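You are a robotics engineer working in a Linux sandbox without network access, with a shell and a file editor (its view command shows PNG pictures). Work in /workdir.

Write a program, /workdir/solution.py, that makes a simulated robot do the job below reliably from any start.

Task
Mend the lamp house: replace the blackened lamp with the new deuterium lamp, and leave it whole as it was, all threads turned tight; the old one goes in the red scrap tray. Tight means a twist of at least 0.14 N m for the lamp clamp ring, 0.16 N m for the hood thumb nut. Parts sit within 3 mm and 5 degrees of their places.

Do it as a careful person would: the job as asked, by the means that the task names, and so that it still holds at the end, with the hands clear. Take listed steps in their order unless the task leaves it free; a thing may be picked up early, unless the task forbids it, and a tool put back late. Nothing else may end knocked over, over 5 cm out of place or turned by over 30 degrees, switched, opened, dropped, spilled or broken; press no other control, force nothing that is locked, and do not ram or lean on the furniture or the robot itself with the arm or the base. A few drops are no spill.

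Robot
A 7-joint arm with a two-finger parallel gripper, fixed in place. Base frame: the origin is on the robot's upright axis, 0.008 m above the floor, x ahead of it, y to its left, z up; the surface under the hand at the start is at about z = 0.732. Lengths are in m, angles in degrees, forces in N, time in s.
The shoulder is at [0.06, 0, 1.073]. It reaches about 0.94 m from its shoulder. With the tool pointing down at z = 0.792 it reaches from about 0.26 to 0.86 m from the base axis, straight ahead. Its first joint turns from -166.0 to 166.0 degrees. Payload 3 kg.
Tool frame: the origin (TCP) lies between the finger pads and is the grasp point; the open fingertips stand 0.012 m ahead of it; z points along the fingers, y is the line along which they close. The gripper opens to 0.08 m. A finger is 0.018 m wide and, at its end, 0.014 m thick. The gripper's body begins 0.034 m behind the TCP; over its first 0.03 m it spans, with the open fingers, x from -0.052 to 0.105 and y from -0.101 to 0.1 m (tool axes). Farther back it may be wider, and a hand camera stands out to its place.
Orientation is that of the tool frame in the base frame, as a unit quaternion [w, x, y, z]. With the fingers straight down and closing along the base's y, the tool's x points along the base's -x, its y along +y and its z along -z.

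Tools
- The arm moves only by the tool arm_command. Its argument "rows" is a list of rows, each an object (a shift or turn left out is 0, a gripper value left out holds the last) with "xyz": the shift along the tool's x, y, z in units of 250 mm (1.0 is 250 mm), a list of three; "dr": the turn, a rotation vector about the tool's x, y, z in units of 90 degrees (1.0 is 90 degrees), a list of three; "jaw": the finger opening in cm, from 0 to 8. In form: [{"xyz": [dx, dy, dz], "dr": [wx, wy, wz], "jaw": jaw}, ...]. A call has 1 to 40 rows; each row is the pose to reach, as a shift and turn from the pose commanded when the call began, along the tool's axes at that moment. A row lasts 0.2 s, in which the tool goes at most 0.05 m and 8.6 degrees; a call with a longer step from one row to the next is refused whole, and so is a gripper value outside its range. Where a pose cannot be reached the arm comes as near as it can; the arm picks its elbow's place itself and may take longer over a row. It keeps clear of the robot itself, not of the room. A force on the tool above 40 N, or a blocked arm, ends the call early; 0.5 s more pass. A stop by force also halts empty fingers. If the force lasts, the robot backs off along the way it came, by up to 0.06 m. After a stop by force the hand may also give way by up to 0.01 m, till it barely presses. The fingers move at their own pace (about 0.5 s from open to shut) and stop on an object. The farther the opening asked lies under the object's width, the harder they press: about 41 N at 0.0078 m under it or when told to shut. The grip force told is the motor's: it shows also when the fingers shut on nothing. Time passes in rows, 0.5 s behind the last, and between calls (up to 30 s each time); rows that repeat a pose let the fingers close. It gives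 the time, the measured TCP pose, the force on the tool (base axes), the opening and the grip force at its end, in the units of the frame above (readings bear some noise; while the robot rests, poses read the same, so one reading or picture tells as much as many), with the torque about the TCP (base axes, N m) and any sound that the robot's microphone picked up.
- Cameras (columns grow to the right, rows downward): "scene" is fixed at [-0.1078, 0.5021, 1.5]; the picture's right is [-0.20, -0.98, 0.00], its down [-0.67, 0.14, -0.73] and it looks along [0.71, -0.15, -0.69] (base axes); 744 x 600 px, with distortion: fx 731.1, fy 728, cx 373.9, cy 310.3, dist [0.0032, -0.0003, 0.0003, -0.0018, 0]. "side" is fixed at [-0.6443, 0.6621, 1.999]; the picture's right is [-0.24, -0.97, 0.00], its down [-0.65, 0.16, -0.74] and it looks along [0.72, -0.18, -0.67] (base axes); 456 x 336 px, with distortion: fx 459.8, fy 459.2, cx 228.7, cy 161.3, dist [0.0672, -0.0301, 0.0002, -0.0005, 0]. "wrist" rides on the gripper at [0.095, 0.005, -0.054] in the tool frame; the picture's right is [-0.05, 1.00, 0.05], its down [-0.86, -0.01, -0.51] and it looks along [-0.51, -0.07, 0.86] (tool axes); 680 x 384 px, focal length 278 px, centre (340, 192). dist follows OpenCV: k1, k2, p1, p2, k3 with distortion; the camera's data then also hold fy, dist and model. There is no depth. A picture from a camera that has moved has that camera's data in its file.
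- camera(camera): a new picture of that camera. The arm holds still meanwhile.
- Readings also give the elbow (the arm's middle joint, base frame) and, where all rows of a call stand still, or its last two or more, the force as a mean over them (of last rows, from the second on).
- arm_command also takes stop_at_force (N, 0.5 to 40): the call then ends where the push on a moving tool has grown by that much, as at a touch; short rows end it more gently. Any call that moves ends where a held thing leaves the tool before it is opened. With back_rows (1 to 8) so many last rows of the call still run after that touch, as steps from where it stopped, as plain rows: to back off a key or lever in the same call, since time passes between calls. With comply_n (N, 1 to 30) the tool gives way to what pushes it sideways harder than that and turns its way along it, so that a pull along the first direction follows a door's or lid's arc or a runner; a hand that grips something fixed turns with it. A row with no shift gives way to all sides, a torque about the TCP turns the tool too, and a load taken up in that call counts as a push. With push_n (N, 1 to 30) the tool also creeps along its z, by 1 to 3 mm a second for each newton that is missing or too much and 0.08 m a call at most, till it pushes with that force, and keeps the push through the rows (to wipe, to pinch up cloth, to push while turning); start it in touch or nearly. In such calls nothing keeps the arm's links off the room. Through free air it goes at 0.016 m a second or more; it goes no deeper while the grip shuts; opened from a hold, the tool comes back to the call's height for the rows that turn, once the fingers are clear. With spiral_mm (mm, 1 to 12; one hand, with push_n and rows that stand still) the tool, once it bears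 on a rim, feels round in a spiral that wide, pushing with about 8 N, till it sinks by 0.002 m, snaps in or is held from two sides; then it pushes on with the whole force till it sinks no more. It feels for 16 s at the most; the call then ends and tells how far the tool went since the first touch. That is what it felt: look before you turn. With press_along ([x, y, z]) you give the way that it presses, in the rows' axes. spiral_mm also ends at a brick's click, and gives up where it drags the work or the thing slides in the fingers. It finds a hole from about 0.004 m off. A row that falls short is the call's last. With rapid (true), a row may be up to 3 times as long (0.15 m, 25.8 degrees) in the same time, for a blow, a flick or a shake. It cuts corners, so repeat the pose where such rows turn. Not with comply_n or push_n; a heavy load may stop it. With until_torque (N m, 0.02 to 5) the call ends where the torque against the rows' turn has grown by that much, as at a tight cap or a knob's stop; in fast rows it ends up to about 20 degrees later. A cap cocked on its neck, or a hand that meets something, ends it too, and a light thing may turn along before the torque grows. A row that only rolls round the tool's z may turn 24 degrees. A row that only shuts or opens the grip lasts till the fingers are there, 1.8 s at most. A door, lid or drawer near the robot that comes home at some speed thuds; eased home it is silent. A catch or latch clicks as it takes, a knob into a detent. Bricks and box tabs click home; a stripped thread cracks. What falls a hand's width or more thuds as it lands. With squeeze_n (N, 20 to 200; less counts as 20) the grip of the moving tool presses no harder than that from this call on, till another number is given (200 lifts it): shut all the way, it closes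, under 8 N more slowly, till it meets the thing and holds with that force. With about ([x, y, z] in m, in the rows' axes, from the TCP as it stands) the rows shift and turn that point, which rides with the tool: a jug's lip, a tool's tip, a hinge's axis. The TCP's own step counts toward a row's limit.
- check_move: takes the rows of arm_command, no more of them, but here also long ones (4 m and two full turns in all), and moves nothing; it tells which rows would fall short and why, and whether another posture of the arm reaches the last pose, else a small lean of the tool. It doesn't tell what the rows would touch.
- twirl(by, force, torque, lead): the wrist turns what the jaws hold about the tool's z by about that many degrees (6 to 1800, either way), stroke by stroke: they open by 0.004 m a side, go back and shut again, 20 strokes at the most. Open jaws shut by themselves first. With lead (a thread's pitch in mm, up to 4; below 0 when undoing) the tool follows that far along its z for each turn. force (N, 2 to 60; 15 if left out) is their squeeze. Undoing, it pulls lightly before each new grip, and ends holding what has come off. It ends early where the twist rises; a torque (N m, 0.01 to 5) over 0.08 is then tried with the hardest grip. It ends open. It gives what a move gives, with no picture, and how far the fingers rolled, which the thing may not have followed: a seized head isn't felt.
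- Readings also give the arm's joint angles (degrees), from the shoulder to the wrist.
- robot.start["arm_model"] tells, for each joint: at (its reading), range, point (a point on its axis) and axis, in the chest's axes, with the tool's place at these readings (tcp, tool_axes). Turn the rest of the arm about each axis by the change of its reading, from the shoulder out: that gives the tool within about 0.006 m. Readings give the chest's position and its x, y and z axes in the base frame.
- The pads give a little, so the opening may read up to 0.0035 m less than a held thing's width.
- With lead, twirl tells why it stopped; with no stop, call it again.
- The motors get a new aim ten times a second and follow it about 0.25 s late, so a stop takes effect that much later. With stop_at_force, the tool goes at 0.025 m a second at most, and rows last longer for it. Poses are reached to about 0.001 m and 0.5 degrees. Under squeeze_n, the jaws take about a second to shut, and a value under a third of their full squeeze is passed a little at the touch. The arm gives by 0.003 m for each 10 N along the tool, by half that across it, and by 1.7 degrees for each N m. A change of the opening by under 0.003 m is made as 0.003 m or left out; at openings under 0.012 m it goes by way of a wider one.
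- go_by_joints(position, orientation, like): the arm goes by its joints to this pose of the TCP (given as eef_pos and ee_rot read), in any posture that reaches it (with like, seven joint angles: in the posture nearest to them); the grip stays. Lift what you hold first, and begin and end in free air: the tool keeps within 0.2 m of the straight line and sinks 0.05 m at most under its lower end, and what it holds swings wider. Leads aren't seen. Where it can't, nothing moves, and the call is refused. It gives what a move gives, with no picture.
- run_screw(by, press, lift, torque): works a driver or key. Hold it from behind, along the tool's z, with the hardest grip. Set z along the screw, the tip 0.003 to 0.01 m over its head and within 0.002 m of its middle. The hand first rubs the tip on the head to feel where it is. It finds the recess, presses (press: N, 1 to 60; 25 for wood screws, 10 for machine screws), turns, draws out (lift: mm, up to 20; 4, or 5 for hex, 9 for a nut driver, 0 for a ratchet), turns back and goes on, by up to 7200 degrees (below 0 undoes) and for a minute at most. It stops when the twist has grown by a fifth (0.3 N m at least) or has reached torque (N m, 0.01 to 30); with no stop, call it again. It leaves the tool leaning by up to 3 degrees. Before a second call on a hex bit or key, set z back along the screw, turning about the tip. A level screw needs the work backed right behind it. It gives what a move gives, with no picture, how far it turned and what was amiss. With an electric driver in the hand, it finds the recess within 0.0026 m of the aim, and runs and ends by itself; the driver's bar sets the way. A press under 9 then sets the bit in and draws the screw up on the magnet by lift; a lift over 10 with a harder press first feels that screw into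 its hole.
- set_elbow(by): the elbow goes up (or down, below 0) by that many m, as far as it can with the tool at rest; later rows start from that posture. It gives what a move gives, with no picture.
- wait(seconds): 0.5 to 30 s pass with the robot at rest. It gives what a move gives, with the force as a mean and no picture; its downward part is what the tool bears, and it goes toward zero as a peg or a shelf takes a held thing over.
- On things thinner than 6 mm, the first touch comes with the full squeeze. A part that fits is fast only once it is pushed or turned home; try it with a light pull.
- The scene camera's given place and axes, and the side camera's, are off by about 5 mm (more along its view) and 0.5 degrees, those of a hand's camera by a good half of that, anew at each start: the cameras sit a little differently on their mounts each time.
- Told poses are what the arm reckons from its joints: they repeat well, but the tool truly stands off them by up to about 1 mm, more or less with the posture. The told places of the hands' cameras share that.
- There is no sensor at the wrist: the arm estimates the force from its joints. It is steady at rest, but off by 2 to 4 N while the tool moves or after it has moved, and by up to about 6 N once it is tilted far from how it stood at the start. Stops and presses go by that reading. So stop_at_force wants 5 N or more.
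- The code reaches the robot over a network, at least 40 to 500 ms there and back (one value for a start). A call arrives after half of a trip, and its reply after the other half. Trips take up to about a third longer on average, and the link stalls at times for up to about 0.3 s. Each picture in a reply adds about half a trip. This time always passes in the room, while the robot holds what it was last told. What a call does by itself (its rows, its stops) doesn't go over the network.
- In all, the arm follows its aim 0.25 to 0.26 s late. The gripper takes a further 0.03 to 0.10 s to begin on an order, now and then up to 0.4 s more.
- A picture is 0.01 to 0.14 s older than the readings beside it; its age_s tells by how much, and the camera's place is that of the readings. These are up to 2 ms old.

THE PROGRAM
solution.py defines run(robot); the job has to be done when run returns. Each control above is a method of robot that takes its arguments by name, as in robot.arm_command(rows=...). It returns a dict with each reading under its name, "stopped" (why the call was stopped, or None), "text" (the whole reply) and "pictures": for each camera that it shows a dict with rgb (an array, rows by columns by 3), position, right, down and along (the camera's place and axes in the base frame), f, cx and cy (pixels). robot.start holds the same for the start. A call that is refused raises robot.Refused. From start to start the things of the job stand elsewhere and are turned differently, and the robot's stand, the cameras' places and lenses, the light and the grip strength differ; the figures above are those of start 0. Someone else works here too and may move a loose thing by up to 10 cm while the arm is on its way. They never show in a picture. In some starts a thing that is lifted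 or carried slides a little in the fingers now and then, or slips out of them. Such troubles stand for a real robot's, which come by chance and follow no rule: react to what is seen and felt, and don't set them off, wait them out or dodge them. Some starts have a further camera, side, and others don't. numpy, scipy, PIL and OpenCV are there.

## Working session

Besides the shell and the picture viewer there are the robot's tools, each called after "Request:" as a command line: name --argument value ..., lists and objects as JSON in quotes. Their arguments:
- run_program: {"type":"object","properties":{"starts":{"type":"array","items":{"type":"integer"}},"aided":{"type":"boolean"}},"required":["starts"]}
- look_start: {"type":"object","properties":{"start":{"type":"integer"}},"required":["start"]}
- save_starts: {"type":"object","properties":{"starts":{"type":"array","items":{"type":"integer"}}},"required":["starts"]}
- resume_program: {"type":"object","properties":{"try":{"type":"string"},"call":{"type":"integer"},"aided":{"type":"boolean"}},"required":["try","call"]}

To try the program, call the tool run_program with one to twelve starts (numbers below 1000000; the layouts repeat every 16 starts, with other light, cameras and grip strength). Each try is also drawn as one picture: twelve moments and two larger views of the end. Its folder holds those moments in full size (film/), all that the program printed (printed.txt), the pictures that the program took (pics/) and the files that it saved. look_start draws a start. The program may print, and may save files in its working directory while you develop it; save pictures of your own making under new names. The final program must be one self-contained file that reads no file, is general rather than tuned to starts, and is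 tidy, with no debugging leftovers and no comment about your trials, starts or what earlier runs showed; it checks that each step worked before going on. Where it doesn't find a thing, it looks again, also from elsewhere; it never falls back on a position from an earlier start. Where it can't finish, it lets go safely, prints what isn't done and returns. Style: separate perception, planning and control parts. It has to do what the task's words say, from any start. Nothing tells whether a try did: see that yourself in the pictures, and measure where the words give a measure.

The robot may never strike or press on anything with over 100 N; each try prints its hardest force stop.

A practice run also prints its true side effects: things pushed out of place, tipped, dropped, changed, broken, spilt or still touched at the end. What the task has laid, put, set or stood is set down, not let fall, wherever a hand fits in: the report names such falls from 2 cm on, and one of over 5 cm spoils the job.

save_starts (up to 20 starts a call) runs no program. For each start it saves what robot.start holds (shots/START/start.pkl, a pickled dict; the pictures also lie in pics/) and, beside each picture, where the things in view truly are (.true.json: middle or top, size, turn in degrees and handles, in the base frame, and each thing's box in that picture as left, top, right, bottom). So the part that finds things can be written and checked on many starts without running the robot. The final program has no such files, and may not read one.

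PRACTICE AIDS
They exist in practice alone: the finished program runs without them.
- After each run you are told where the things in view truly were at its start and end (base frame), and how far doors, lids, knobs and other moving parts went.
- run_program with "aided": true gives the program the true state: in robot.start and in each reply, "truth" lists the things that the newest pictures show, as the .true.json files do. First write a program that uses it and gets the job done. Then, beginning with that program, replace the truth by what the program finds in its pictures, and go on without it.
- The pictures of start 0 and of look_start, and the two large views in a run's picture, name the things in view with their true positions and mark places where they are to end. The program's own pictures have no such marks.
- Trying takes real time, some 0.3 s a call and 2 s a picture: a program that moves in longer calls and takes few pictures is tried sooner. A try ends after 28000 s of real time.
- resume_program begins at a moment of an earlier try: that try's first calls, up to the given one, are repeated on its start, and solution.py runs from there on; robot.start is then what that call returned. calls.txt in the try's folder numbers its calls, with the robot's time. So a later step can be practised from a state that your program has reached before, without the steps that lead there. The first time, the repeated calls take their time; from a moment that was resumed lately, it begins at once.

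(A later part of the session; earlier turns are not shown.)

View /workdir/runs/046_start8001/film.png

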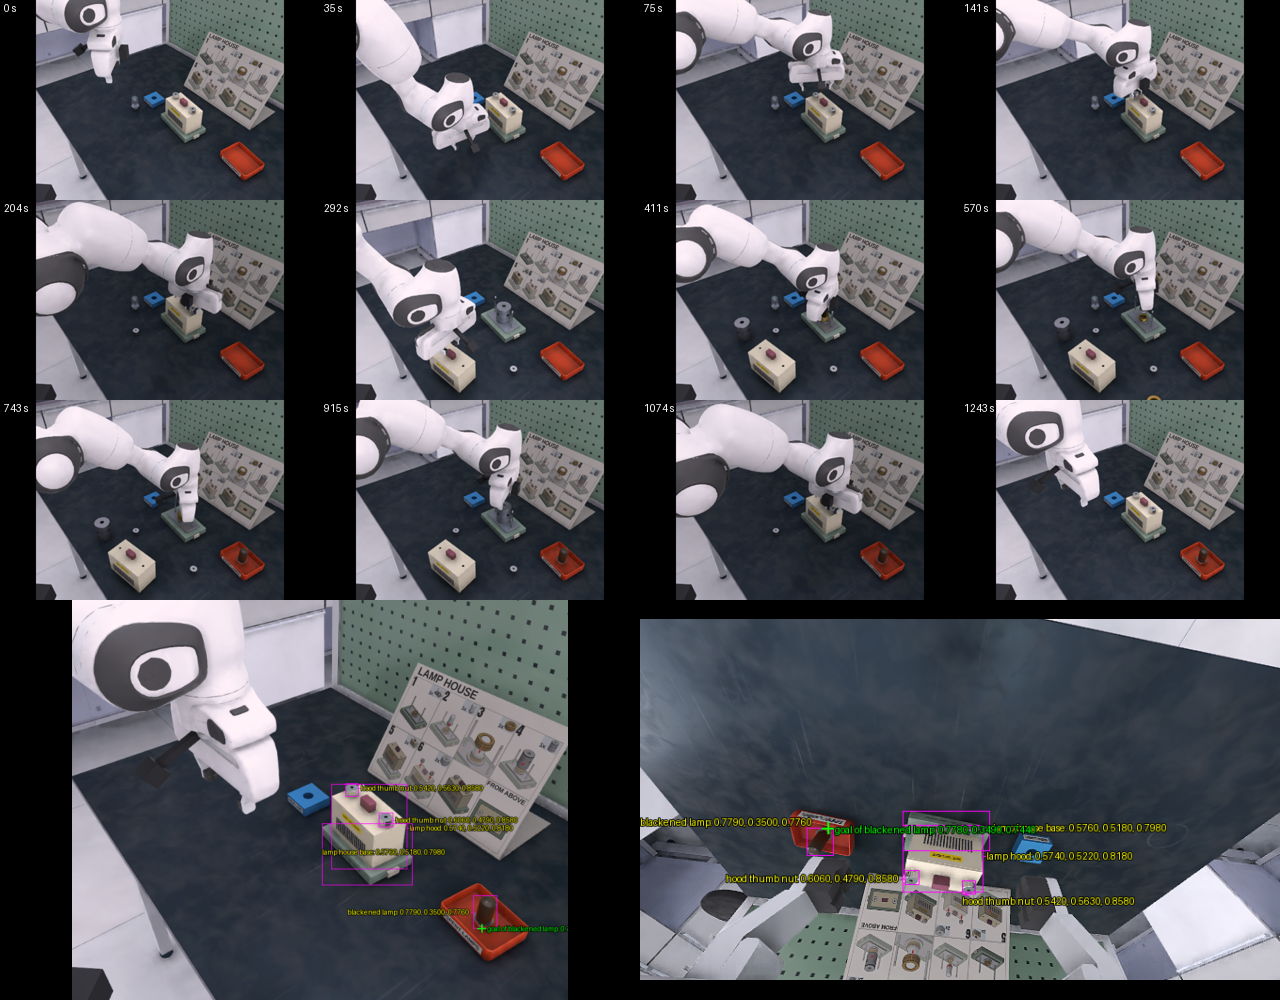

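```bash
cd /workdir && sed -n 240,462p solution.py
```

```text
        sight = eye - self.centre
        if sight @ self.normal > 0.25 * length(sight):
            yield circle(self.centre, *self.span, spacing)


class Shape:
    """The solids and holes of a thing at its nominal size, z up from its foot.

    It looks the same after a turn by `period` about z (0: after any turn).
    `rests` are the turns into the other postures in which it can lie, and
    `colour` is its hue, the spread of that, and its least saturation.
    """

    def __init__(self, solids, holes=(), period=0, rests=(), colour=None, spacing=0.003, grain=0.005):
        self.solids, self.holes, self.spacing = list(solids), list(holes), spacing
        self.period, self.rests, self.colour = period, list(rests), colour
        self.cloud = np.vstack([solid.surface(grain) for solid in solids])
        self.bounds = self.cloud.min(0), self.cloud.max(0)
        self.height = self.cloud[:, 2].max()
        self.radius = np.linalg.norm(self.cloud[:, :2], axis=1).max()
        self.boxy = isinstance(solids[0], Box)

    def edges(self, eye):
        pieces = [(points, tangents, np.full(len(points), part.weight))
                  for part in self.solids + self.holes if part.weight
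                  for points, tangents in part.edges(eye, self.spacing)]
        return [np.concatenate(column) for column in zip(*pieces)]

    def blocks(self, points, eye, grow):
        hidden = np.zeros(len(points), bool)
        for solid in self.solids:
            if solid.opaque or grow > 0:
                hidden |= solid.blocks(points, eye, grow)
        return hidden

    def distance(self, points):
        return np.min([solid.distance(points) for solid in self.solids], axis=0)


class Thing:
    """A shape at a place in the room."""

    def __init__(self, name, shape, pose, scale=1.0):
        self.name, self.shape, self.pose, self.scale = name, shape, pose, scale

    def at(self, pose):
        other = copy.copy(self)
        other.pose = pose
        return other

    def resting(self, R, place):
        """Turned to R, with its middle over `place` and its lowest point at that height."""
        turned = self.at(Pose(R=R))
        return self.at(Pose(place - at_height(turned.middle, turned.bottom), R))

    def postures(self, place, step=15):
        """All the ways in which it can stand or lie there."""
        turns = [turn("z", yaw) for yaw in np.arange(0, self.shape.period or 1, step)]
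        turns += [turn("z", yaw) @ R for R in self.shape.rests
                  for yaw in np.arange(0, 360 if abs(R[2, 2]) < 0.99 else self.shape.period or 1, step)]
        return [self.resting(R, place) for R in turns]

    def settled(self, level):
        """In the nearest posture in which it can rest on a surface at this height."""
        axis = self.pose.R[:, 2]
        if self.shape.boxy:
            ups = [self.pose.R @ R[2] * side for R in self.shape.rests for side in (-1, 1)] + [axis]
        else:
            aside = unit(np.cross(np.cross(axis, UP + 1e-6), axis))
            ups = [axis * R[2, 2] + aside * length(R[2, :2]) for R in self.shape.rests] + [axis]
        upright = swing(max(ups, key=lambda line: line[2]), UP)
        return self.resting(upright @ self.pose.R, at_height(self.middle, level))

    def turned_like(self, other):
        """Of the poses that look the same, the one that is nearest to the other's."""
        poses = [self.pose @ Pose(R=turn("z", yaw)) for yaw in range(0, 360, self.shape.period or 360)]
        return self.at(max(poses, key=lambda pose: np.trace(pose.R.T @ other.pose.R)))

    def nominal(self, points):
        return self.pose.local(points) / self.scale

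    @property
    def height(self):
        return self.shape.height * self.scale

    @property
    def radius(self):
        return self.shape.radius * self.scale

    @property
    def middle(self):
        return self.pose.apply(UP * self.height / 2)

    @property
    def cloud(self):
        return self.pose.apply(self.shape.cloud * self.scale)

    @property
    def bottom(self):
        return self.cloud[:, 2].min()

    @property
    def top(self):
        return self.cloud[:, 2].max()

    def blocks(self, points, eye, grow):
        return self.shape.blocks(self.nominal(points), self.nominal(eye), grow)

    def distance(self, points):
        return self.shape.distance(self.nominal(points)) * self.scale

    def outline(self, eye):
        """Points, tangents and weights of the edges that it does not hide itself."""
        eye = self.nominal(eye)
        points, tangents, weights = self.shape.edges(eye)
        seen = ~self.shape.blocks(points, eye, -0.0002)
        return self.pose.apply(points[seen] * self.scale), tangents[seen] @ self.pose.R.T, weights[seen]


# =============================================================================
# The things and the hand, at their nominal sizes
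# =============================================================================

STUD_X, STUD_TOP = 0.0524, 0.1153
BASE_TOP, PLATE_TOP, SOCKET_TOP, HOOD_TOP = 0.0248, 0.0309, 0.0465, 0.1096
TRAY_FLOOR = 0.004
LEAFLET_LEAN = 30
TABLE_ABOUT = 0.74
SURFACES = {"base": PLATE_TOP, "hood": HOOD_TOP - BASE_TOP, "tray": TRAY_FLOOR, "holder": 0.017}

ON_SIDE, UPSIDE_DOWN = turn("y", 90), turn("y", 180)

BASE = Shape([Box(0.0831, 0.050, 0, BASE_TOP, weight=0.4), Box(0.0624, 0.0315, BASE_TOP, PLATE_TOP),
              Cylinder(0.0238, PLATE_TOP, 0.0359), Cylinder(0.0176, 0.0359, SOCKET_TOP),
              *[Cylinder(0.0028, PLATE_TOP, STUD_TOP, x=x) for x in (-STUD_X, STUD_X)]],
             [Hole(0.0124, (0, 0, SOCKET_TOP))], period=180)
HOOD = Shape([Box(0.0679, 0.0368, 0, 0.0848), Box(0.0148, 0.0083, 0.0848, 0.105, weight=0.5)],
             [Hole(0.0039, (x, 0, 0.0848)) for x in (-STUD_X, STUD_X)], period=180, rests=[turn("x", 90), ON_SIDE])
NUT = Shape([Cylinder(0.0069, 0, 0.0045), Cylinder(0.0117, 0.0045, 0.0166)],
            [Hole(0.003, (0, 0, 0.0166)), Hole(0.003, (0, 0, 0.0001), -UP)],
            rests=[ON_SIDE, UPSIDE_DOWN, turn("y", 43)], spacing=0.0015)
WINDOWS = [Hole(0.0056, turn("z", yaw) @ (0.0272, 0, 0.0433), turn("z", yaw)[:, 0]) for yaw in (0, 90, 180, 270)]
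SHIELD = Shape([Cylinder(0.0275, 0, 0.0703)], [Hole(0.0075, (0, 0, 0.0703)), Hole(0.0255, (0, 0, 0), -UP), *WINDOWS],
               period=90, rests=[ON_SIDE, UPSIDE_DOWN])
RING = Shape([Cylinder(0.0224, 0, 0.0185)], [Hole(0.0144, (0, 0, 0.0185)), Hole(0.0185, (0, 0, 0), -UP)],
             rests=[ON_SIDE, UPSIDE_DOWN], colour=(42, 25, 0.3), spacing=0.002)
NEW_LAMP, OLD_LAMP = (Shape([Cylinder(0.0102, 0, 0.012), Cylinder(0.0169, 0.012, 0.015),
                             Cylinder(0.0135, 0.015, 0.0634, dome=0.009, opaque=dark)],
                            rests=[turn("y", 95)], spacing=0.002) for dark in (False, True))
BULB = Shape([Cylinder(0.009, 0.028, 0.056)])
CLOSED_HOUSE = Shape([Box(0.0831, 0.050, 0, BASE_TOP), Box(0.0679, 0.0368, BASE_TOP, HOOD_TOP),
                      Box(0.0148, 0.0083, HOOD_TOP, 0.130, weight=0.5),
                      *[Cylinder(0.0117, HOOD_TOP, 0.127, weight=0.5, x=x) for x in (-STUD_X, STUD_X)]], period=180)
LEAFLET = Shape([Box(0.227, 0.001, 0, 0.329)], spacing=0.008, grain=0.012)
HOLDER = Shape([Box(0.034, 0.034, 0, 0.023)], [Hole(0.011, (0, 0, 0.023))], period=90, colour=(210, 30, 0.48))
TRAY = Shape([Box(0.057, 0.042, 0, TRAY_FLOOR, weight=0.2),
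              *[Box(0.058, 0.001, TRAY_FLOOR, 0.029, y=y) for y in (-0.046, 0.046)],
              *[Box(0.001, 0.043, TRAY_FLOOR, 0.029, x=x) for x in (-0.061, 0.061)]], period=180, colour=(0, 22, 0.5))

# What shows how a round part is turned: the shield's windows, and the lamp's electrode on its wires.
MARKS = {
    SHIELD: Shape([Cylinder(0.0275, 0, 0.0703, weight=0.4)], WINDOWS, period=90, spacing=0.002),
    NEW_LAMP: Shape([Box(0.0065, 0.0055, 0.0255, 0.0457),
                     *[Cylinder(0.0006, 0.015, 0.0255, weight=1.5, x=x) for x in (-0.0049, 0, 0.0049)]],
                    period=180, spacing=0.001),
}

# How each part is handled: where its foot sits in the house, how far above its
# foot it is gripped and how hard, from what lean it settles when it is let go,
# and its thread: the pitch, the height where it begins, and the twist of "tight".
Part = namedtuple("Part", "shape seat grip squeeze settles thread", defaults=[None])
Thread = namedtuple("Thread", "pitch top tight")
PARTS = {
    "left nut": Part(NUT, (-STUD_X, 0, HOOD_TOP), 0.015, 42, 20, Thread(0.001, STUD_TOP, 0.16)),
    "right nut": Part(NUT, (STUD_X, 0, HOOD_TOP), 0.015, 42, 20, Thread(0.001, STUD_TOP, 0.16)),
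    "hood": Part(HOOD, (0, 0, BASE_TOP), 0.099, 42, 12),
    "heat shield": Part(SHIELD, (0, 0, PLATE_TOP), 0.060, 30, 15),
    "clamp ring": Part(RING, (0, 0, 0.0415), 0.0215, 32, 25, Thread(0.0015, 0.0457, 0.14)),
    "old lamp": Part(OLD_LAMP, (0, 0, 0.0354), 0.046, 20, 6),
    "new lamp": Part(NEW_LAMP, (0, 0, 0.0354), 0.046, 20, 6),
}
LONGEST_THREAD = 0.011

SHOULDER = np.array([0.06, 0.0, 1.073])


@lru_cache(maxsize=None)
def hand_shape(gap_mm):
    """The gripper with its camera and the wrist behind it, in the tool frame."""
    inner = gap_mm / 2000
    fingers = [Box(half_x, thick / 2, z0, z1, y=side * (inner + thick / 2)) for side in (-1, 1)
               for half_x, thick, z0, z1 in ((0.009, 0.015, -0.008, 0.012), (0.011, 0.028, -0.034, -0.008))]
    return Shape([*fingers, Box(0.019, 0.101, -0.055, -0.034), Box(0.032, 0.104, -0.105, -0.055),
                  Box(0.013, 0.018, -0.09, -0.045, x=-0.04), Box(0.021, 0.03, -0.085, -0.04, x=0.089),
                  Box(0.04, 0.015, -0.13, -0.07, x=0.06), Cylinder(0.05, -0.30, -0.105)], grain=0.03)


def hand_at(tool, gap):
    return Thing("hand", hand_shape(round(gap * 1000)), tool)


def fingers_at(tool, gap):
    """The part of the hand that its own camera sees."""
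    return Thing("hand", Shape(hand_at(tool, gap).shape.solids[:4], grain=0.03), tool)


# =============================================================================
# Perception
# =============================================================================

MOUNT_ERROR = np.array([0.003, 0.003, 0.003, 0.3, 0.3, 0.3])
SEEN, ENOUGH_EDGES = 0.55, 60

# Freedoms of a fit: standard deviations of the three shifts and the three turns.
SLIDING = (0.01, 0.01, 0, 0, 0, 10)
LEVEL = (0.01, 0.01, 0.004, 0, 0, 10)
ON_AXIS = (0.0003, 0.0003, 0.003, 0, 0, 1)
TURNING = (0.001, 0.001, 0.001, 0, 0, 10)
LOOSE = (0.01, 0.01, 0.004, 4, 4, 10)
ALONG_FINGERS = (0.0001, 0.0003, 0.003, 0, 0, 0.1)
BETWEEN_FINGERS = (0.003, 0.0003, 0.002, 0.3, 4, 0.5)

Edges = namedtuple("Edges", "points pixels normals weights share")
```

```bash
cd /workdir && sed -n 1528,2128p solution.py
```

```text
TOUCH, PULL = 6, 14
SNUG = 0.3


def between(start, goal, step, angle=8.0):
    """Poses on the straight way to the goal, no farther apart than the step and the angle."""
    n = int(max(length(goal.p - start.p) / step, turn_between(start, goal) / angle)) + 1
    return [part_way(start, goal, i / n) for i in range(1, n + 1)]


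class Arm:
    """The arm and its gripper: `pose` as measured, `aim` as commanded, and the part `held`, in the tool frame."""

    def __init__(self, robot):
        self.robot = robot
        self.held, self.gripping = None, False
        self.read(robot.start)
        self.aim = self.pose

    def read(self, reply):
        self.pose = Pose(reply["eef_pos"], Rotation.from_quat(np.roll(reply["ee_rot"], -1)).as_matrix())
        self.gap, self.twist, self.joints = reply["finger_gap"], reply["moment"][2], reply["joint angles"]
        self.stopped = reply.get("stopped") or ""

    @property
    def load(self):
        return self.held.at(self.pose @ self.held.pose)

    @property
    def spin_range(self):
        """The spins that the last joint allows in this posture."""
        low, high = self.robot.start["arm_model"]["range"][6]
        return spin_of(self.aim) + self.joints[6] - np.array([high - 5, low + 5])

    def send(self, steps, **options):
        """Go through these tool poses; a number among them is an opening for the fingers."""
        rows, goal, spin, gap = [], self.aim, np.zeros(3), self.gap
        for step in steps:
            if isinstance(step, Pose):
                goal = Pose(self.aim.p + np.round((step.p - self.aim.p) / RESOLUTION) * RESOLUTION, step.R)
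                short = to_rotvec(self.aim.R.T @ step.R)
                spin = min(short, short * (1 - 360 / max(length(short), 1e-6)), key=lambda way: length(way - spin))
            rows.append({"xyz": list(self.aim.local(goal.p) / 0.25), "dr": list(spin / 90)})
            if not isinstance(step, Pose):
                rows[-1]["jaw"], self.gripping = 100 * step, step == 0
        self.read(self.robot.arm_command(rows=rows, **options))
        arrived = not self.stopped and is_near(self.pose, goal, 0.007, 3)
        self.aim = goal if arrived else self.aim_at_stop(goal, spin) if "row's line" in self.stopped else self.pose
        if self.held and (self.gap < gap - 0.005 or "held thing left" in self.stopped):
            part, self.held = self.load, None
            raise Slip(part)
        if not (arrived or "asked" in self.stopped or "stop_at_force" in options and "force" in self.stopped):
            raise Mishap("the arm was stopped" if self.stopped else "the arm fell short of its pose")

    def aim_at_stop(self, goal, spin):
        """The pose on the way to the goal that is as far along as the tool got."""
        shift, axis = goal.p - self.aim.p, spin / (length(spin) + 1e-6)
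        return Pose(self.aim.p + shift * (shift @ (self.pose.p - self.aim.p)) / (shift @ shift + 1e-12),
                    self.aim.R @ from_rotvec(axis * (axis @ to_rotvec(self.aim.R.T @ self.pose.R))))

    def take_posture(self, joints, tool):
        """Go there by the joints; whether the arm found a way."""
        orientation = np.roll(Rotation.from_matrix(tool.R).as_quat(), 1)
        try:
            self.read(self.robot.go_by_joints(position=list(tool.p), orientation=list(orientation), like=joints))
        except self.robot.Refused:
            return False
        self.aim = self.pose
        return is_near(self.pose, tool, 0.01, 3)

    def raise_elbow(self):
        """Bring the elbow back up where it has swung aside."""
        if abs(self.joints[2]) > 25:
            self.read(self.robot.set_elbow(by=0.3))

    def follow(self, path):
        """Travel through free air."""
        step, angle = (0.03, 8) if self.held else (0.045, 18)
        fine = [pose for a, b in zip([self.aim, *path], path) for pose in between(a, b, step / 4, angle / 4)]
        poses = [self.aim]
        for pose, following in zip(fine, fine[1:]):
            if not is_near(poses[-1], following, step, angle):
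                poses.append(pose)
        poses = poses[1:] + [path[-1]] * 2
        for first in range(0, len(poses), 40):
            self.send(poses[first:first + 40], rapid=not self.held)
        self.raise_elbow()
        self.aim = part_way(self.aim, self.pose, 0.15 if length(self.pose.p - self.aim.p) < 0.0015 else 0.7)

    def ease(self, goal, step=3 * CREEP, force=TOUCH, expected=None):
        """Go there gently, and tell whether something is in the way. An unexpected touch is tried twice."""
        for _ in range(8):
            before = self.pose.p
            poses = between(self.aim, goal, step, 2)
            self.send(poses[:40], stop_at_force=force)
            if not self.stopped and len(poses) <= 40:
                return False
            if self.stopped and (length(self.pose.p - before) < 0.001
                                 or expected and length(self.pose.p - expected.p) < 0.002):
                break
        return True

    def land(self, goal, depth=0.012):
        """Lower the tool until it bears on something; how far over the goal that was."""
        if self.aim.p[2] - goal.p[2] < 0.012 or not self.ease(goal.shifted(0.006 * UP), 2 * CREEP):
            self.ease(goal.shifted(-depth * UP), CREEP, expected=goal)
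        return self.pose.p[2] - goal.p[2]

    def move(self, goal):
        self.send([*between(self.aim, goal, 0.01), goal])

    def shift(self, by):
        self.move(self.aim.shifted(by))

    def open(self, gap):
        self.held = None
        self.send([gap])

    def shut(self, squeeze):
        self.send([0.0, self.aim], squeeze_n=squeeze)


class Strokes:
    """Turns the part between the fingers on its upright thread, stroke by stroke, within the hand's leeway."""

    def __init__(self, arm, part, leeway):
        self.arm, self.name, self.thread, self.width = arm, part.name, PARTS[part.name].thread, arm.gap
        self.lowest, self.low, self.high = leeway.height, *np.clip(leeway.spins, *arm.spin_range)
        self.origin, self.foot = arm.aim.p, at_height(arm.aim.p, part.pose.p[2])
        self.grip = PARTS[part.name].grip * part.scale

    def climb(self, degrees):
        return degrees / 360 * self.thread.pitch

    def pose(self, spin, turned=0.0):
        """The tool at this spin, at the height that the thread has when it is turned on by so much."""
        return tool_pose(at_height(self.foot, max(self.lowest, self.foot[2] + self.climb(turned) + self.grip)), spin)

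    def arc(self, end, step, follow=False):
        """Poses from this spin to another. With `follow`, they climb with the thread."""
        start = spin_of(self.arm.aim)
        spins = np.linspace(start, end, int(abs(end - start) / step) + 2)[1:]
        return [self.pose(spin, (spin - start) * follow) for spin in spins]

    def centre(self):
        """Make sure of the grip, and follow the axis to which it draws the hand, without walking the house along."""
        arm, closing = self.arm, self.arm.aim.R[:, 1]
        if abs(arm.gap - self.width) > 0.004:
            raise Mishap(f"the fingers have lost the {self.name} on its thread")
        self.foot += (0.5 * (arm.pose.p - arm.aim.p) - 0.1 * (self.foot - self.origin)) @ closing * closing

    def regrip(self, spin):
        way = self.arc(spin, 23)
        self.arm.send([self.pose(spin_of(self.arm.aim)), self.width + STROKE_PLAY, *way, way[-1], 0.0], rapid=True)
        self.centre()

    def turn_to(self, spin, step, **options):
        """Turn the part; by how much that was."""
        start = spin_of(self.arm.aim)
        self.arm.send(self.arc(spin, step, follow=True), rapid=step > 8, **options)
        turned = spin_of(self.arm.aim) - start
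        self.foot[2] += self.climb(turned)
        if abs(turned) > 20:
            self.centre()
        return abs(turned)

    def comes_off(self):
        """Pull lightly, and tell whether the part came along."""
        before = self.arm.pose.p[2]
        self.arm.move(Pose(at_height(self.arm.aim.p, before + 0.004), self.arm.aim.R))
        return self.arm.pose.p[2] - before > 0.0022

    def undo(self):
        """Turn the part until it comes off; the height of its foot then."""
        for _ in range(int(LONGEST_THREAD / self.climb(self.high - self.low))):
            self.regrip(self.low)
            self.turn_to(self.high, 23)
            below = self.arm.aim.p[2] - self.foot[2]
            if self.comes_off():
                self.centre()
                return self.arm.pose.p[2] - below
        raise Mishap(f"the {self.name} does not come undone")

    def catches(self):
        """Give the part its first turns, pressed lightly on the thread; whether that then holds it."""
        self.grip = self.arm.aim.p[2] - self.foot[2] - 0.0007
        for stroke in range(1 + int(180 / (self.high - self.low))):
            if stroke:
                self.regrip(self.high)
            self.turn_to(self.low, 12)
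            if not self.comes_off():
                return True
        self.arm.send([pose.shifted(0.004 * UP) for pose in self.arc(self.high, 23)], rapid=True)
        return False

    def proves_tight(self):
        """Let go with the arm at rest: the drop in the twist is what the part bore. If too little, hold again.

        A hand that springs aside as it lets go upsets the reading, so the drop has to be larger then.
        """
        arm = self.arm
        twist, place = arm.twist, arm.pose.p
        arm.send([self.width + STROKE_PLAY])
        doubt = 0.05 if length((arm.pose.p - place)[:2]) < 0.0005 else 0.3
        if twist - arm.twist > self.thread.tight + doubt:
            return True
        arm.send([0.0])
        self.centre()
        return False

    def tighten(self):
        """Run the part down, in small steps once it feels snug, until it proves tight; the height of its foot then."""
        top, steps, idle = self.foot[2], 0, []
        while self.foot[2] > top - LONGEST_THREAD:
            spin = spin_of(self.arm.aim)
            if spin < self.low + 3 or not idle:
                self.regrip(self.high)
                idle.append(self.arm.twist)
            elif steps:
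                self.turn_to(spin - 3, 4)
                steps -= 1
                if self.arm.twist - np.median(idle) > self.thread.tight + 0.06:
                    if self.proves_tight():
                        return self.foot[2]
                    steps += 2
            else:
                self.turn_to(self.low, 8, until_torque=SNUG)
                if self.arm.stopped or self.arm.twist - np.median(idle) > SNUG:
                    steps = 7
                else:
                    idle.append(self.arm.twist)
        raise Mishap(f"the {self.name} does not come tight")


# =============================================================================
# The job
# =============================================================================


class Job:
    def __init__(self, robot):
        self.arm = Arm(robot)
        self.sight = Sight(robot, self.arm)
        self.plan = Planner(self.sight, self.arm)
        self.chosen = self.arm.pose

    def steps(self):
        covers = ["left nut", "right nut", "hood", "heat shield", "clamp ring"]
        return [("bring the arm to the table", self.get_ready),
                ("find the lamp house, the tray and the new lamp", self.survey),
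                *[(f"take off the {name}", partial(self.take_off, name)) for name in covers],
                ("put the old lamp in the scrap tray", self.scrap),
                *[(f"fit the {name}", partial(self.put_on, name)) for name in ["new lamp", *covers[::-1]]],
                ("check the result", self.check)]

    def run(self):
        steps = self.steps()
        while steps and self.attempt(steps[0][1]):
            steps.pop(0)
        self.attempt(self.stand_clear)
        print("Not done: " + "; ".join(text for text, _ in steps) if steps else "The lamp house is mended.")

    def attempt(self, step):
        """Do the step, beginning it anew after each mishap; whether it got done."""
        troubles, trouble = Counter(), Mishap()
        self.plan.failed.clear()
        while troubles[str(trouble)] < trouble.times:
            try:
                self.free_hand()
                if isinstance(trouble, Moved):
                    self.find_house_again()
                step()
                return True
            except Exception as error:
                print(f"Trouble: {error}.")
                trouble = error if isinstance(error, Mishap) else Mishap(type(error).__name__)
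                troubles[str(trouble)] += 1
                if isinstance(trouble, Slip):
                    self.sight.lose(trouble.part)
                else:
                    self.plan.failed.append(self.chosen)
        return False

    # Moving and looking

    def travel(self, goal):
        self.arm.follow(self.plan.route(goal))

    def rise(self):
        """Draw the hand and its load out into free air; whether they got there."""
        arm = self.arm
        goal = self.plan.hover(arm.aim, arm.gap, arm.held, least=0)
        return length(goal.p - arm.aim.p) == 0 or not arm.ease(goal, force=PULL)

    def look_from(self, tool):
        self.travel(tool)
        return self.sight.picture()

    def pictures_round(self, near):
        for tool in self.plan.lookouts(near):
            yield self.look_from(tool)
            yield self.sight.picture("scene")

    def get_ready(self):
        """Get away from the camera mast on the robot's stand. From behind it, the arm has to pass it folded."""
        arm, ready = self.arm, posture(BEFORE_MAST, *READY)
        if azimuth(arm.pose.p) > BEFORE_MAST - 5 and not arm.take_posture(*ready):
            detour = posture(BEHIND_MAST, *READY), posture(BEHIND_MAST, *FOLDED), posture(BEFORE_MAST, *FOLDED), ready
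            if not all(arm.take_posture(*station) for station in detour):
                raise Mishap("the arm finds no way past the mast")

    def stand_clear(self):
        bearing, out, _, spin, _ = to_polar(self.arm.aim)
        self.travel(from_polar(bearing, min(out, 0.45), self.sight.level + 0.3, spin, 0))

    def survey(self):
        sight = self.sight
        sight.things.clear()
        overview = sight.picture("scene")
        if not any(map(sight.find_house, itertools.chain([overview], self.pictures_round(self.arm.pose.p)))):
            raise Mishap("the lamp house is nowhere to be seen")
        views = [self.look_from(self.plan.viewpoint(sight.things["base"].pose.p, height, spin))
                 for height, spin in ((0.27, 0), (0.19, -85), (0.19, 5), (0.19, 95), (0.19, 185))]
        if not sight.measure_house(views):
            raise Mishap("the lamp house does not look as it should")
        sight.take_stock(overview, views)
        sight.measure_parts(views, *self.feel_heights())
        if lamp := sight.things.get("new lamp"):
            sight.update(lamp, self.inspect(lamp))
        self.find_lost()

    def feel_heights(self):
        """The true heights of the table and of the hood, which is touched on either side of a nut."""
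        nut = self.sight.seated("left nut")
        spin = min((spin_for(nut.pose.p, side * nut.pose.R[:, 1]) for side in (-1, 1)),
                   key=lambda spin: abs(spin - np.mean(SPINS)))
        self.arm.open(0.04)
        level = self.feel(self.plan.spots(0.03)[0], spin, 0.022)
        return level, self.feel(nut.pose.p + (level - self.sight.level) * UP, spin, 0.009)

    def feel(self, point, spin, doubt):
        """The height at which the fingertips meet the surface that is seen at this point."""
        arm, tool = self.arm, tool_pose(point + FINGERTIP * UP, spin)
        self.chosen = tool
        self.travel(tool.shifted(0.045 * UP))
        if arm.ease(tool.shifted(doubt * UP)) or not arm.ease(tool.shifted(-(doubt + 0.003) * UP), CREEP):
            raise Mishap("a surface is not felt where it is seen")
        height = arm.pose.p[2] - FINGERTIP
        arm.shift(0.04 * UP)
        return height

    def find_house_again(self):
        views = self.pictures_round(self.sight.things["base"].pose.p)
        if not any(self.sight.follow_house(view, afar=True) for view in views):
            raise Moved("the lamp house is nowhere to be seen")

    def find_lost(self):
        for thing in list(self.sight.lost.values()):
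            self.sight.note(self.look_for(thing).turned_like(thing))

    def look_for(self, thing):
        """Search the table, and then what stands on it, from one place after another."""
        tried = []
        for view in self.pictures_round(thing.middle):
            for guess in self.sight.guesses(view, thing):
                if all(length(guess.middle - place) > 0.01 for place in tried):
                    tried.append(guess.middle)
                    if found := self.inspect(guess):
                        return found
        raise Mishap(f"the {thing.name} is nowhere to be seen")

    def inspect(self, guess):
        """Look at a place closely from two sides; the thing that is there, or None."""
        return self.sight.identify([self.look_from(tool) for tool in self.plan.close_ups(guess)], guess)

    def is_still_there(self, thing):
        """Note a thing that is lost from view if it shows at its place from the sides; whether it does."""
        found = self.inspect(thing)
        if not found or length(found.middle - thing.middle) > 0.005:
            return False
        self.sight.note(found.turned_like(thing))
        return True

    def locate(self, name, viewpoint):
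        """The thing as it is seen now, from this pose or, failing that, from elsewhere."""
        view = self.look_from(viewpoint)
        self.sight.refresh(view)
        self.sight.check(view, name)
        self.find_lost()
        return self.sight.things[name]

    def hover_over(self, name, tool):
        """Go over this tool pose and note where the thing is now; whether it was seen."""
        sight, arm = self.sight, self.arm
        hover = self.plan.hover(tool, arm.gap if arm.held else 0.08, arm.held, least=0.035)
        view = self.look_from(hover)
        if arm.held:
            sight.follow_grip(view)
            if sight.is_hidden(view, sight.things[name]):
                view = self.look_from(self.plan.beside(hover))
        sight.check(view, name)
        sight.refresh(view)
        if name in sight.lost and not self.is_still_there(sight.lost[name]):
            return False
        if not is_near(arm.aim, hover, 0.007, 3):
            self.travel(hover)
        return True

    def approach(self, name, choose):
        """Hover over a thing until it is seen where it is taken to be; the tool pose chosen for it."""
        things = self.sight.things
        for _ in range(5):
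            self.find_lost()
            if not (tool := choose(things[name])):
                raise Mishap(f"the hand cannot work at the {name}")
            self.chosen = tool
            if self.hover_over(name, tool) and (better := choose(things[name])) and is_near(better, tool, 0.004, 6):
                return better
        raise Mishap(f"the {name} is not seen clearly")

    # Taking and putting

    def take_hold(self, name, target):
        """Close the fingers on the part, in a grasp that suits the target if there is one."""
        arm = self.arm
        tool = self.approach(name, lambda thing: self.plan.grasp(thing, target))
        thing, way = self.sight.things[name], way_out(tool)
        arm.move(tool.shifted((arm.aim.p - tool.p) @ way * way))
        arm.open(opening_for(thing, tool))
        if arm.ease(tool) and length(arm.pose.p - tool.p) > 0.002:
            raise Mishap(f"something is in the way of the fingers at the {name}")
        arm.shut(PARTS[name].squeeze)
        if abs(arm.gap - width_of(thing, tool)) > 0.005:
            raise Mishap(f"the fingers have not caught the {name}")
        return thing

    def pick(self, name, target=None):
        """Take the part, off its thread if it is on one, and lift it clear."""
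        sight, arm = self.sight, self.arm
        thing = self.take_hold(name, target)
        if PARTS[name].thread and sight.in_house(thing):
            foot = Strokes(arm, thing, self.plan.leeway(thing)).undo()
            thing = thing.at(Pose(at_height(arm.pose.p, foot), thing.pose.R))
        arm.held = gripped(thing, arm.pose)
        del sight.things[name]
        sight.learn_grip(sight.picture())
        self.lift()
        sight.follow_grip(sight.picture())

    def lift(self):
        """Raise the held part into free air. If it sticks, leave it where it was."""
        start, part = self.arm.aim, self.arm.load
        if not self.rise():
            self.arm.ease(start)
            self.let_go(part)
            raise Mishap(f"the {part.name} is stuck")

    def fetch(self, name, target):
        """Get the part into the hand, in a grasp with which it can be put at the target."""
        for _ in range(7):
            self.find_lost()
            self.pick(name, target())
            if self.plan.placing(self.arm.held, target()):
                return
            self.park()
            self.plan.failed.append(self.chosen)
        raise Mishap(f"the {name} cannot be turned the right way")

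    def carry_to(self, name, target):
        """Bring the held part over the named thing; the tool pose that puts it at the target."""
        return self.approach(name, lambda _: self.plan.placing(self.arm.held, target()))

    def withdraw(self):
        """Loosen the grip, draw the hand out into free air, and open it wide."""
        if self.arm.gripping:
            self.arm.open(min(0.08, self.arm.gap + 0.013))
        if not self.rise():
            raise Mishap("the hand is caught on its way up")
        self.arm.open(0.08)

    def let_go(self, thing):
        """Leave the held part, which will then stand as given."""
        self.sight.note(thing)
        self.withdraw()

    def park(self):
        """Set the held part down at a free place on the table, or else on whatever is below it."""
        sight, arm, plan = self.sight, self.arm, self.plan
        for _ in range(5):
            if not (tool := plan.parking(arm.held)):
                break
            self.chosen = tool
            view = self.look_from(plan.hover(tool, arm.gap, arm.held))
            sight.refresh(view)
            if sight.follow_grip(view) or plan.clearance(tool.shifted(0.007 * UP), arm.gap, arm.held) < 0:
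                continue
            if arm.land(tool) < 0.01:
                self.let_go(arm.load.settled(sight.level))
                return
            plan.failed.append(tool)
            arm.shift(0.02 * UP)
        arm.land(arm.aim.shifted((sight.level - arm.load.bottom) * UP))
        part = arm.load
        self.let_go(part)
        sight.lose(part)
        raise Mishap(f"there is no place for the {part.name} on the table")

    def free_hand(self):
        """Leave the hand empty and in free air, whatever it was doing."""
        if self.arm.held:
            self.lift()
            self.park()
        elif self.arm.gap < 0.075 or self.plan.clearance(self.arm.aim, 0.08) < FREE / 2:
            self.withdraw()
        self.arm.raise_elbow()

    def entry(self, name):
        """Where the part comes to rest when it is lowered into the house."""
        part, thread = self.sight.seated(name), PARTS[name].thread
        return part.pose.shifted((thread.top - PARTS[name].seat[2]) * part.scale * UP) if thread else part.pose

    def landings(self, name, play):
        """Lower the held part into the house, at its place and then round it; pause whenever it gets down."""
        arm = self.arm
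        tool = self.carry_to("base", partial(self.entry, name))
        rings = [turn("z", yaw)[:, 0] * radius for radius in (0.0015, 0.003) for yaw in range(0, 360, 60)]
        for goal in [tool, *map(tool.shifted, rings)]:
            arm.move(Pose(at_height(goal.p, arm.aim.p[2]), goal.R))
            if abs(arm.land(goal)) < play:
                yield
            arm.shift(0.004 * UP)
            if goal is tool and self.sight.follow_grip(self.sight.picture()):
                raise Mishap(f"the {name} has slid in the fingers")
        raise Mishap(f"the {name} does not go home")

    def set_in(self, name):
        next(self.landings(name, 0.0022))
        self.let_go(self.sight.seated(name).turned_like(self.arm.load))

    def screw_on(self, name):
        sight, arm = self.sight, self.arm
        for _ in self.landings(name, 0.0035):
            strokes = Strokes(arm, arm.held.at(self.entry(name)), self.plan.leeway(arm.held))
            if strokes.catches():
                break
        arm.held = None
        sight.note(sight.seated(name))
        foot = strokes.tighten()
        self.withdraw()
        if foot > sight.things[name].pose.p[2] + 0.002:
            raise Mishap(f"the {name} is tight before it is home")

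    # The steps

    def take_off(self, name):
        self.find_lost()
        if not self.sight.is_aside(self.sight.things[name]):
            self.pick(name)
            self.park()

    def tray_floor(self):
        return self.sight.things["tray"].pose.shifted(TRAY_FLOOR * UP)

    def scrap(self):
        sight, arm = self.sight, self.arm
        self.find_lost()
        if sight.in_tray(sight.things["old lamp"]) and not any(self.plan.grasps(sight.things["old lamp"])):
            return
        self.fetch("old lamp", self.tray_floor)
        if abs(arm.land(self.carry_to("tray", self.tray_floor))) > 0.008:
            raise Mishap("the old lamp does not come to rest in the tray")
        self.let_go(arm.load)
        if not sight.in_tray(self.locate("old lamp", self.plan.hover(arm.aim, 0.08, least=0.01))):
            raise Mishap("the old lamp is not seen in the tray")

    def put_on(self, name):
        for _ in range(2):
            self.fetch(name, partial(self.entry, name))
            if PARTS[name].thread:
                self.screw_on(name)
            else:
                self.set_in(name)
            part = self.locate(name, self.plan.hover(self.arm.aim, 0.08, least=0.01))
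            if not self.sight.in_house(part):
                raise Mishap(f"the {name} is not seen in its seat")
            if self.sight.is_square(part):
                return
        print(f"The {name} is in its seat, but looks turned about its axis.")

    def check(self):
        sight = self.sight
        self.find_lost()
        if not sight.in_tray(self.locate("old lamp", self.plan.viewpoint(sight.things["tray"].pose.p, 0.15, 0))):
            self.scrap()
        for name in ("left nut", "right nut"):
            if not sight.in_house(self.locate(name, self.plan.viewpoint(sight.things["base"].pose.p, 0.19, 0))):
                self.put_on(name)


def run(robot):
    Job(robot).run()
```

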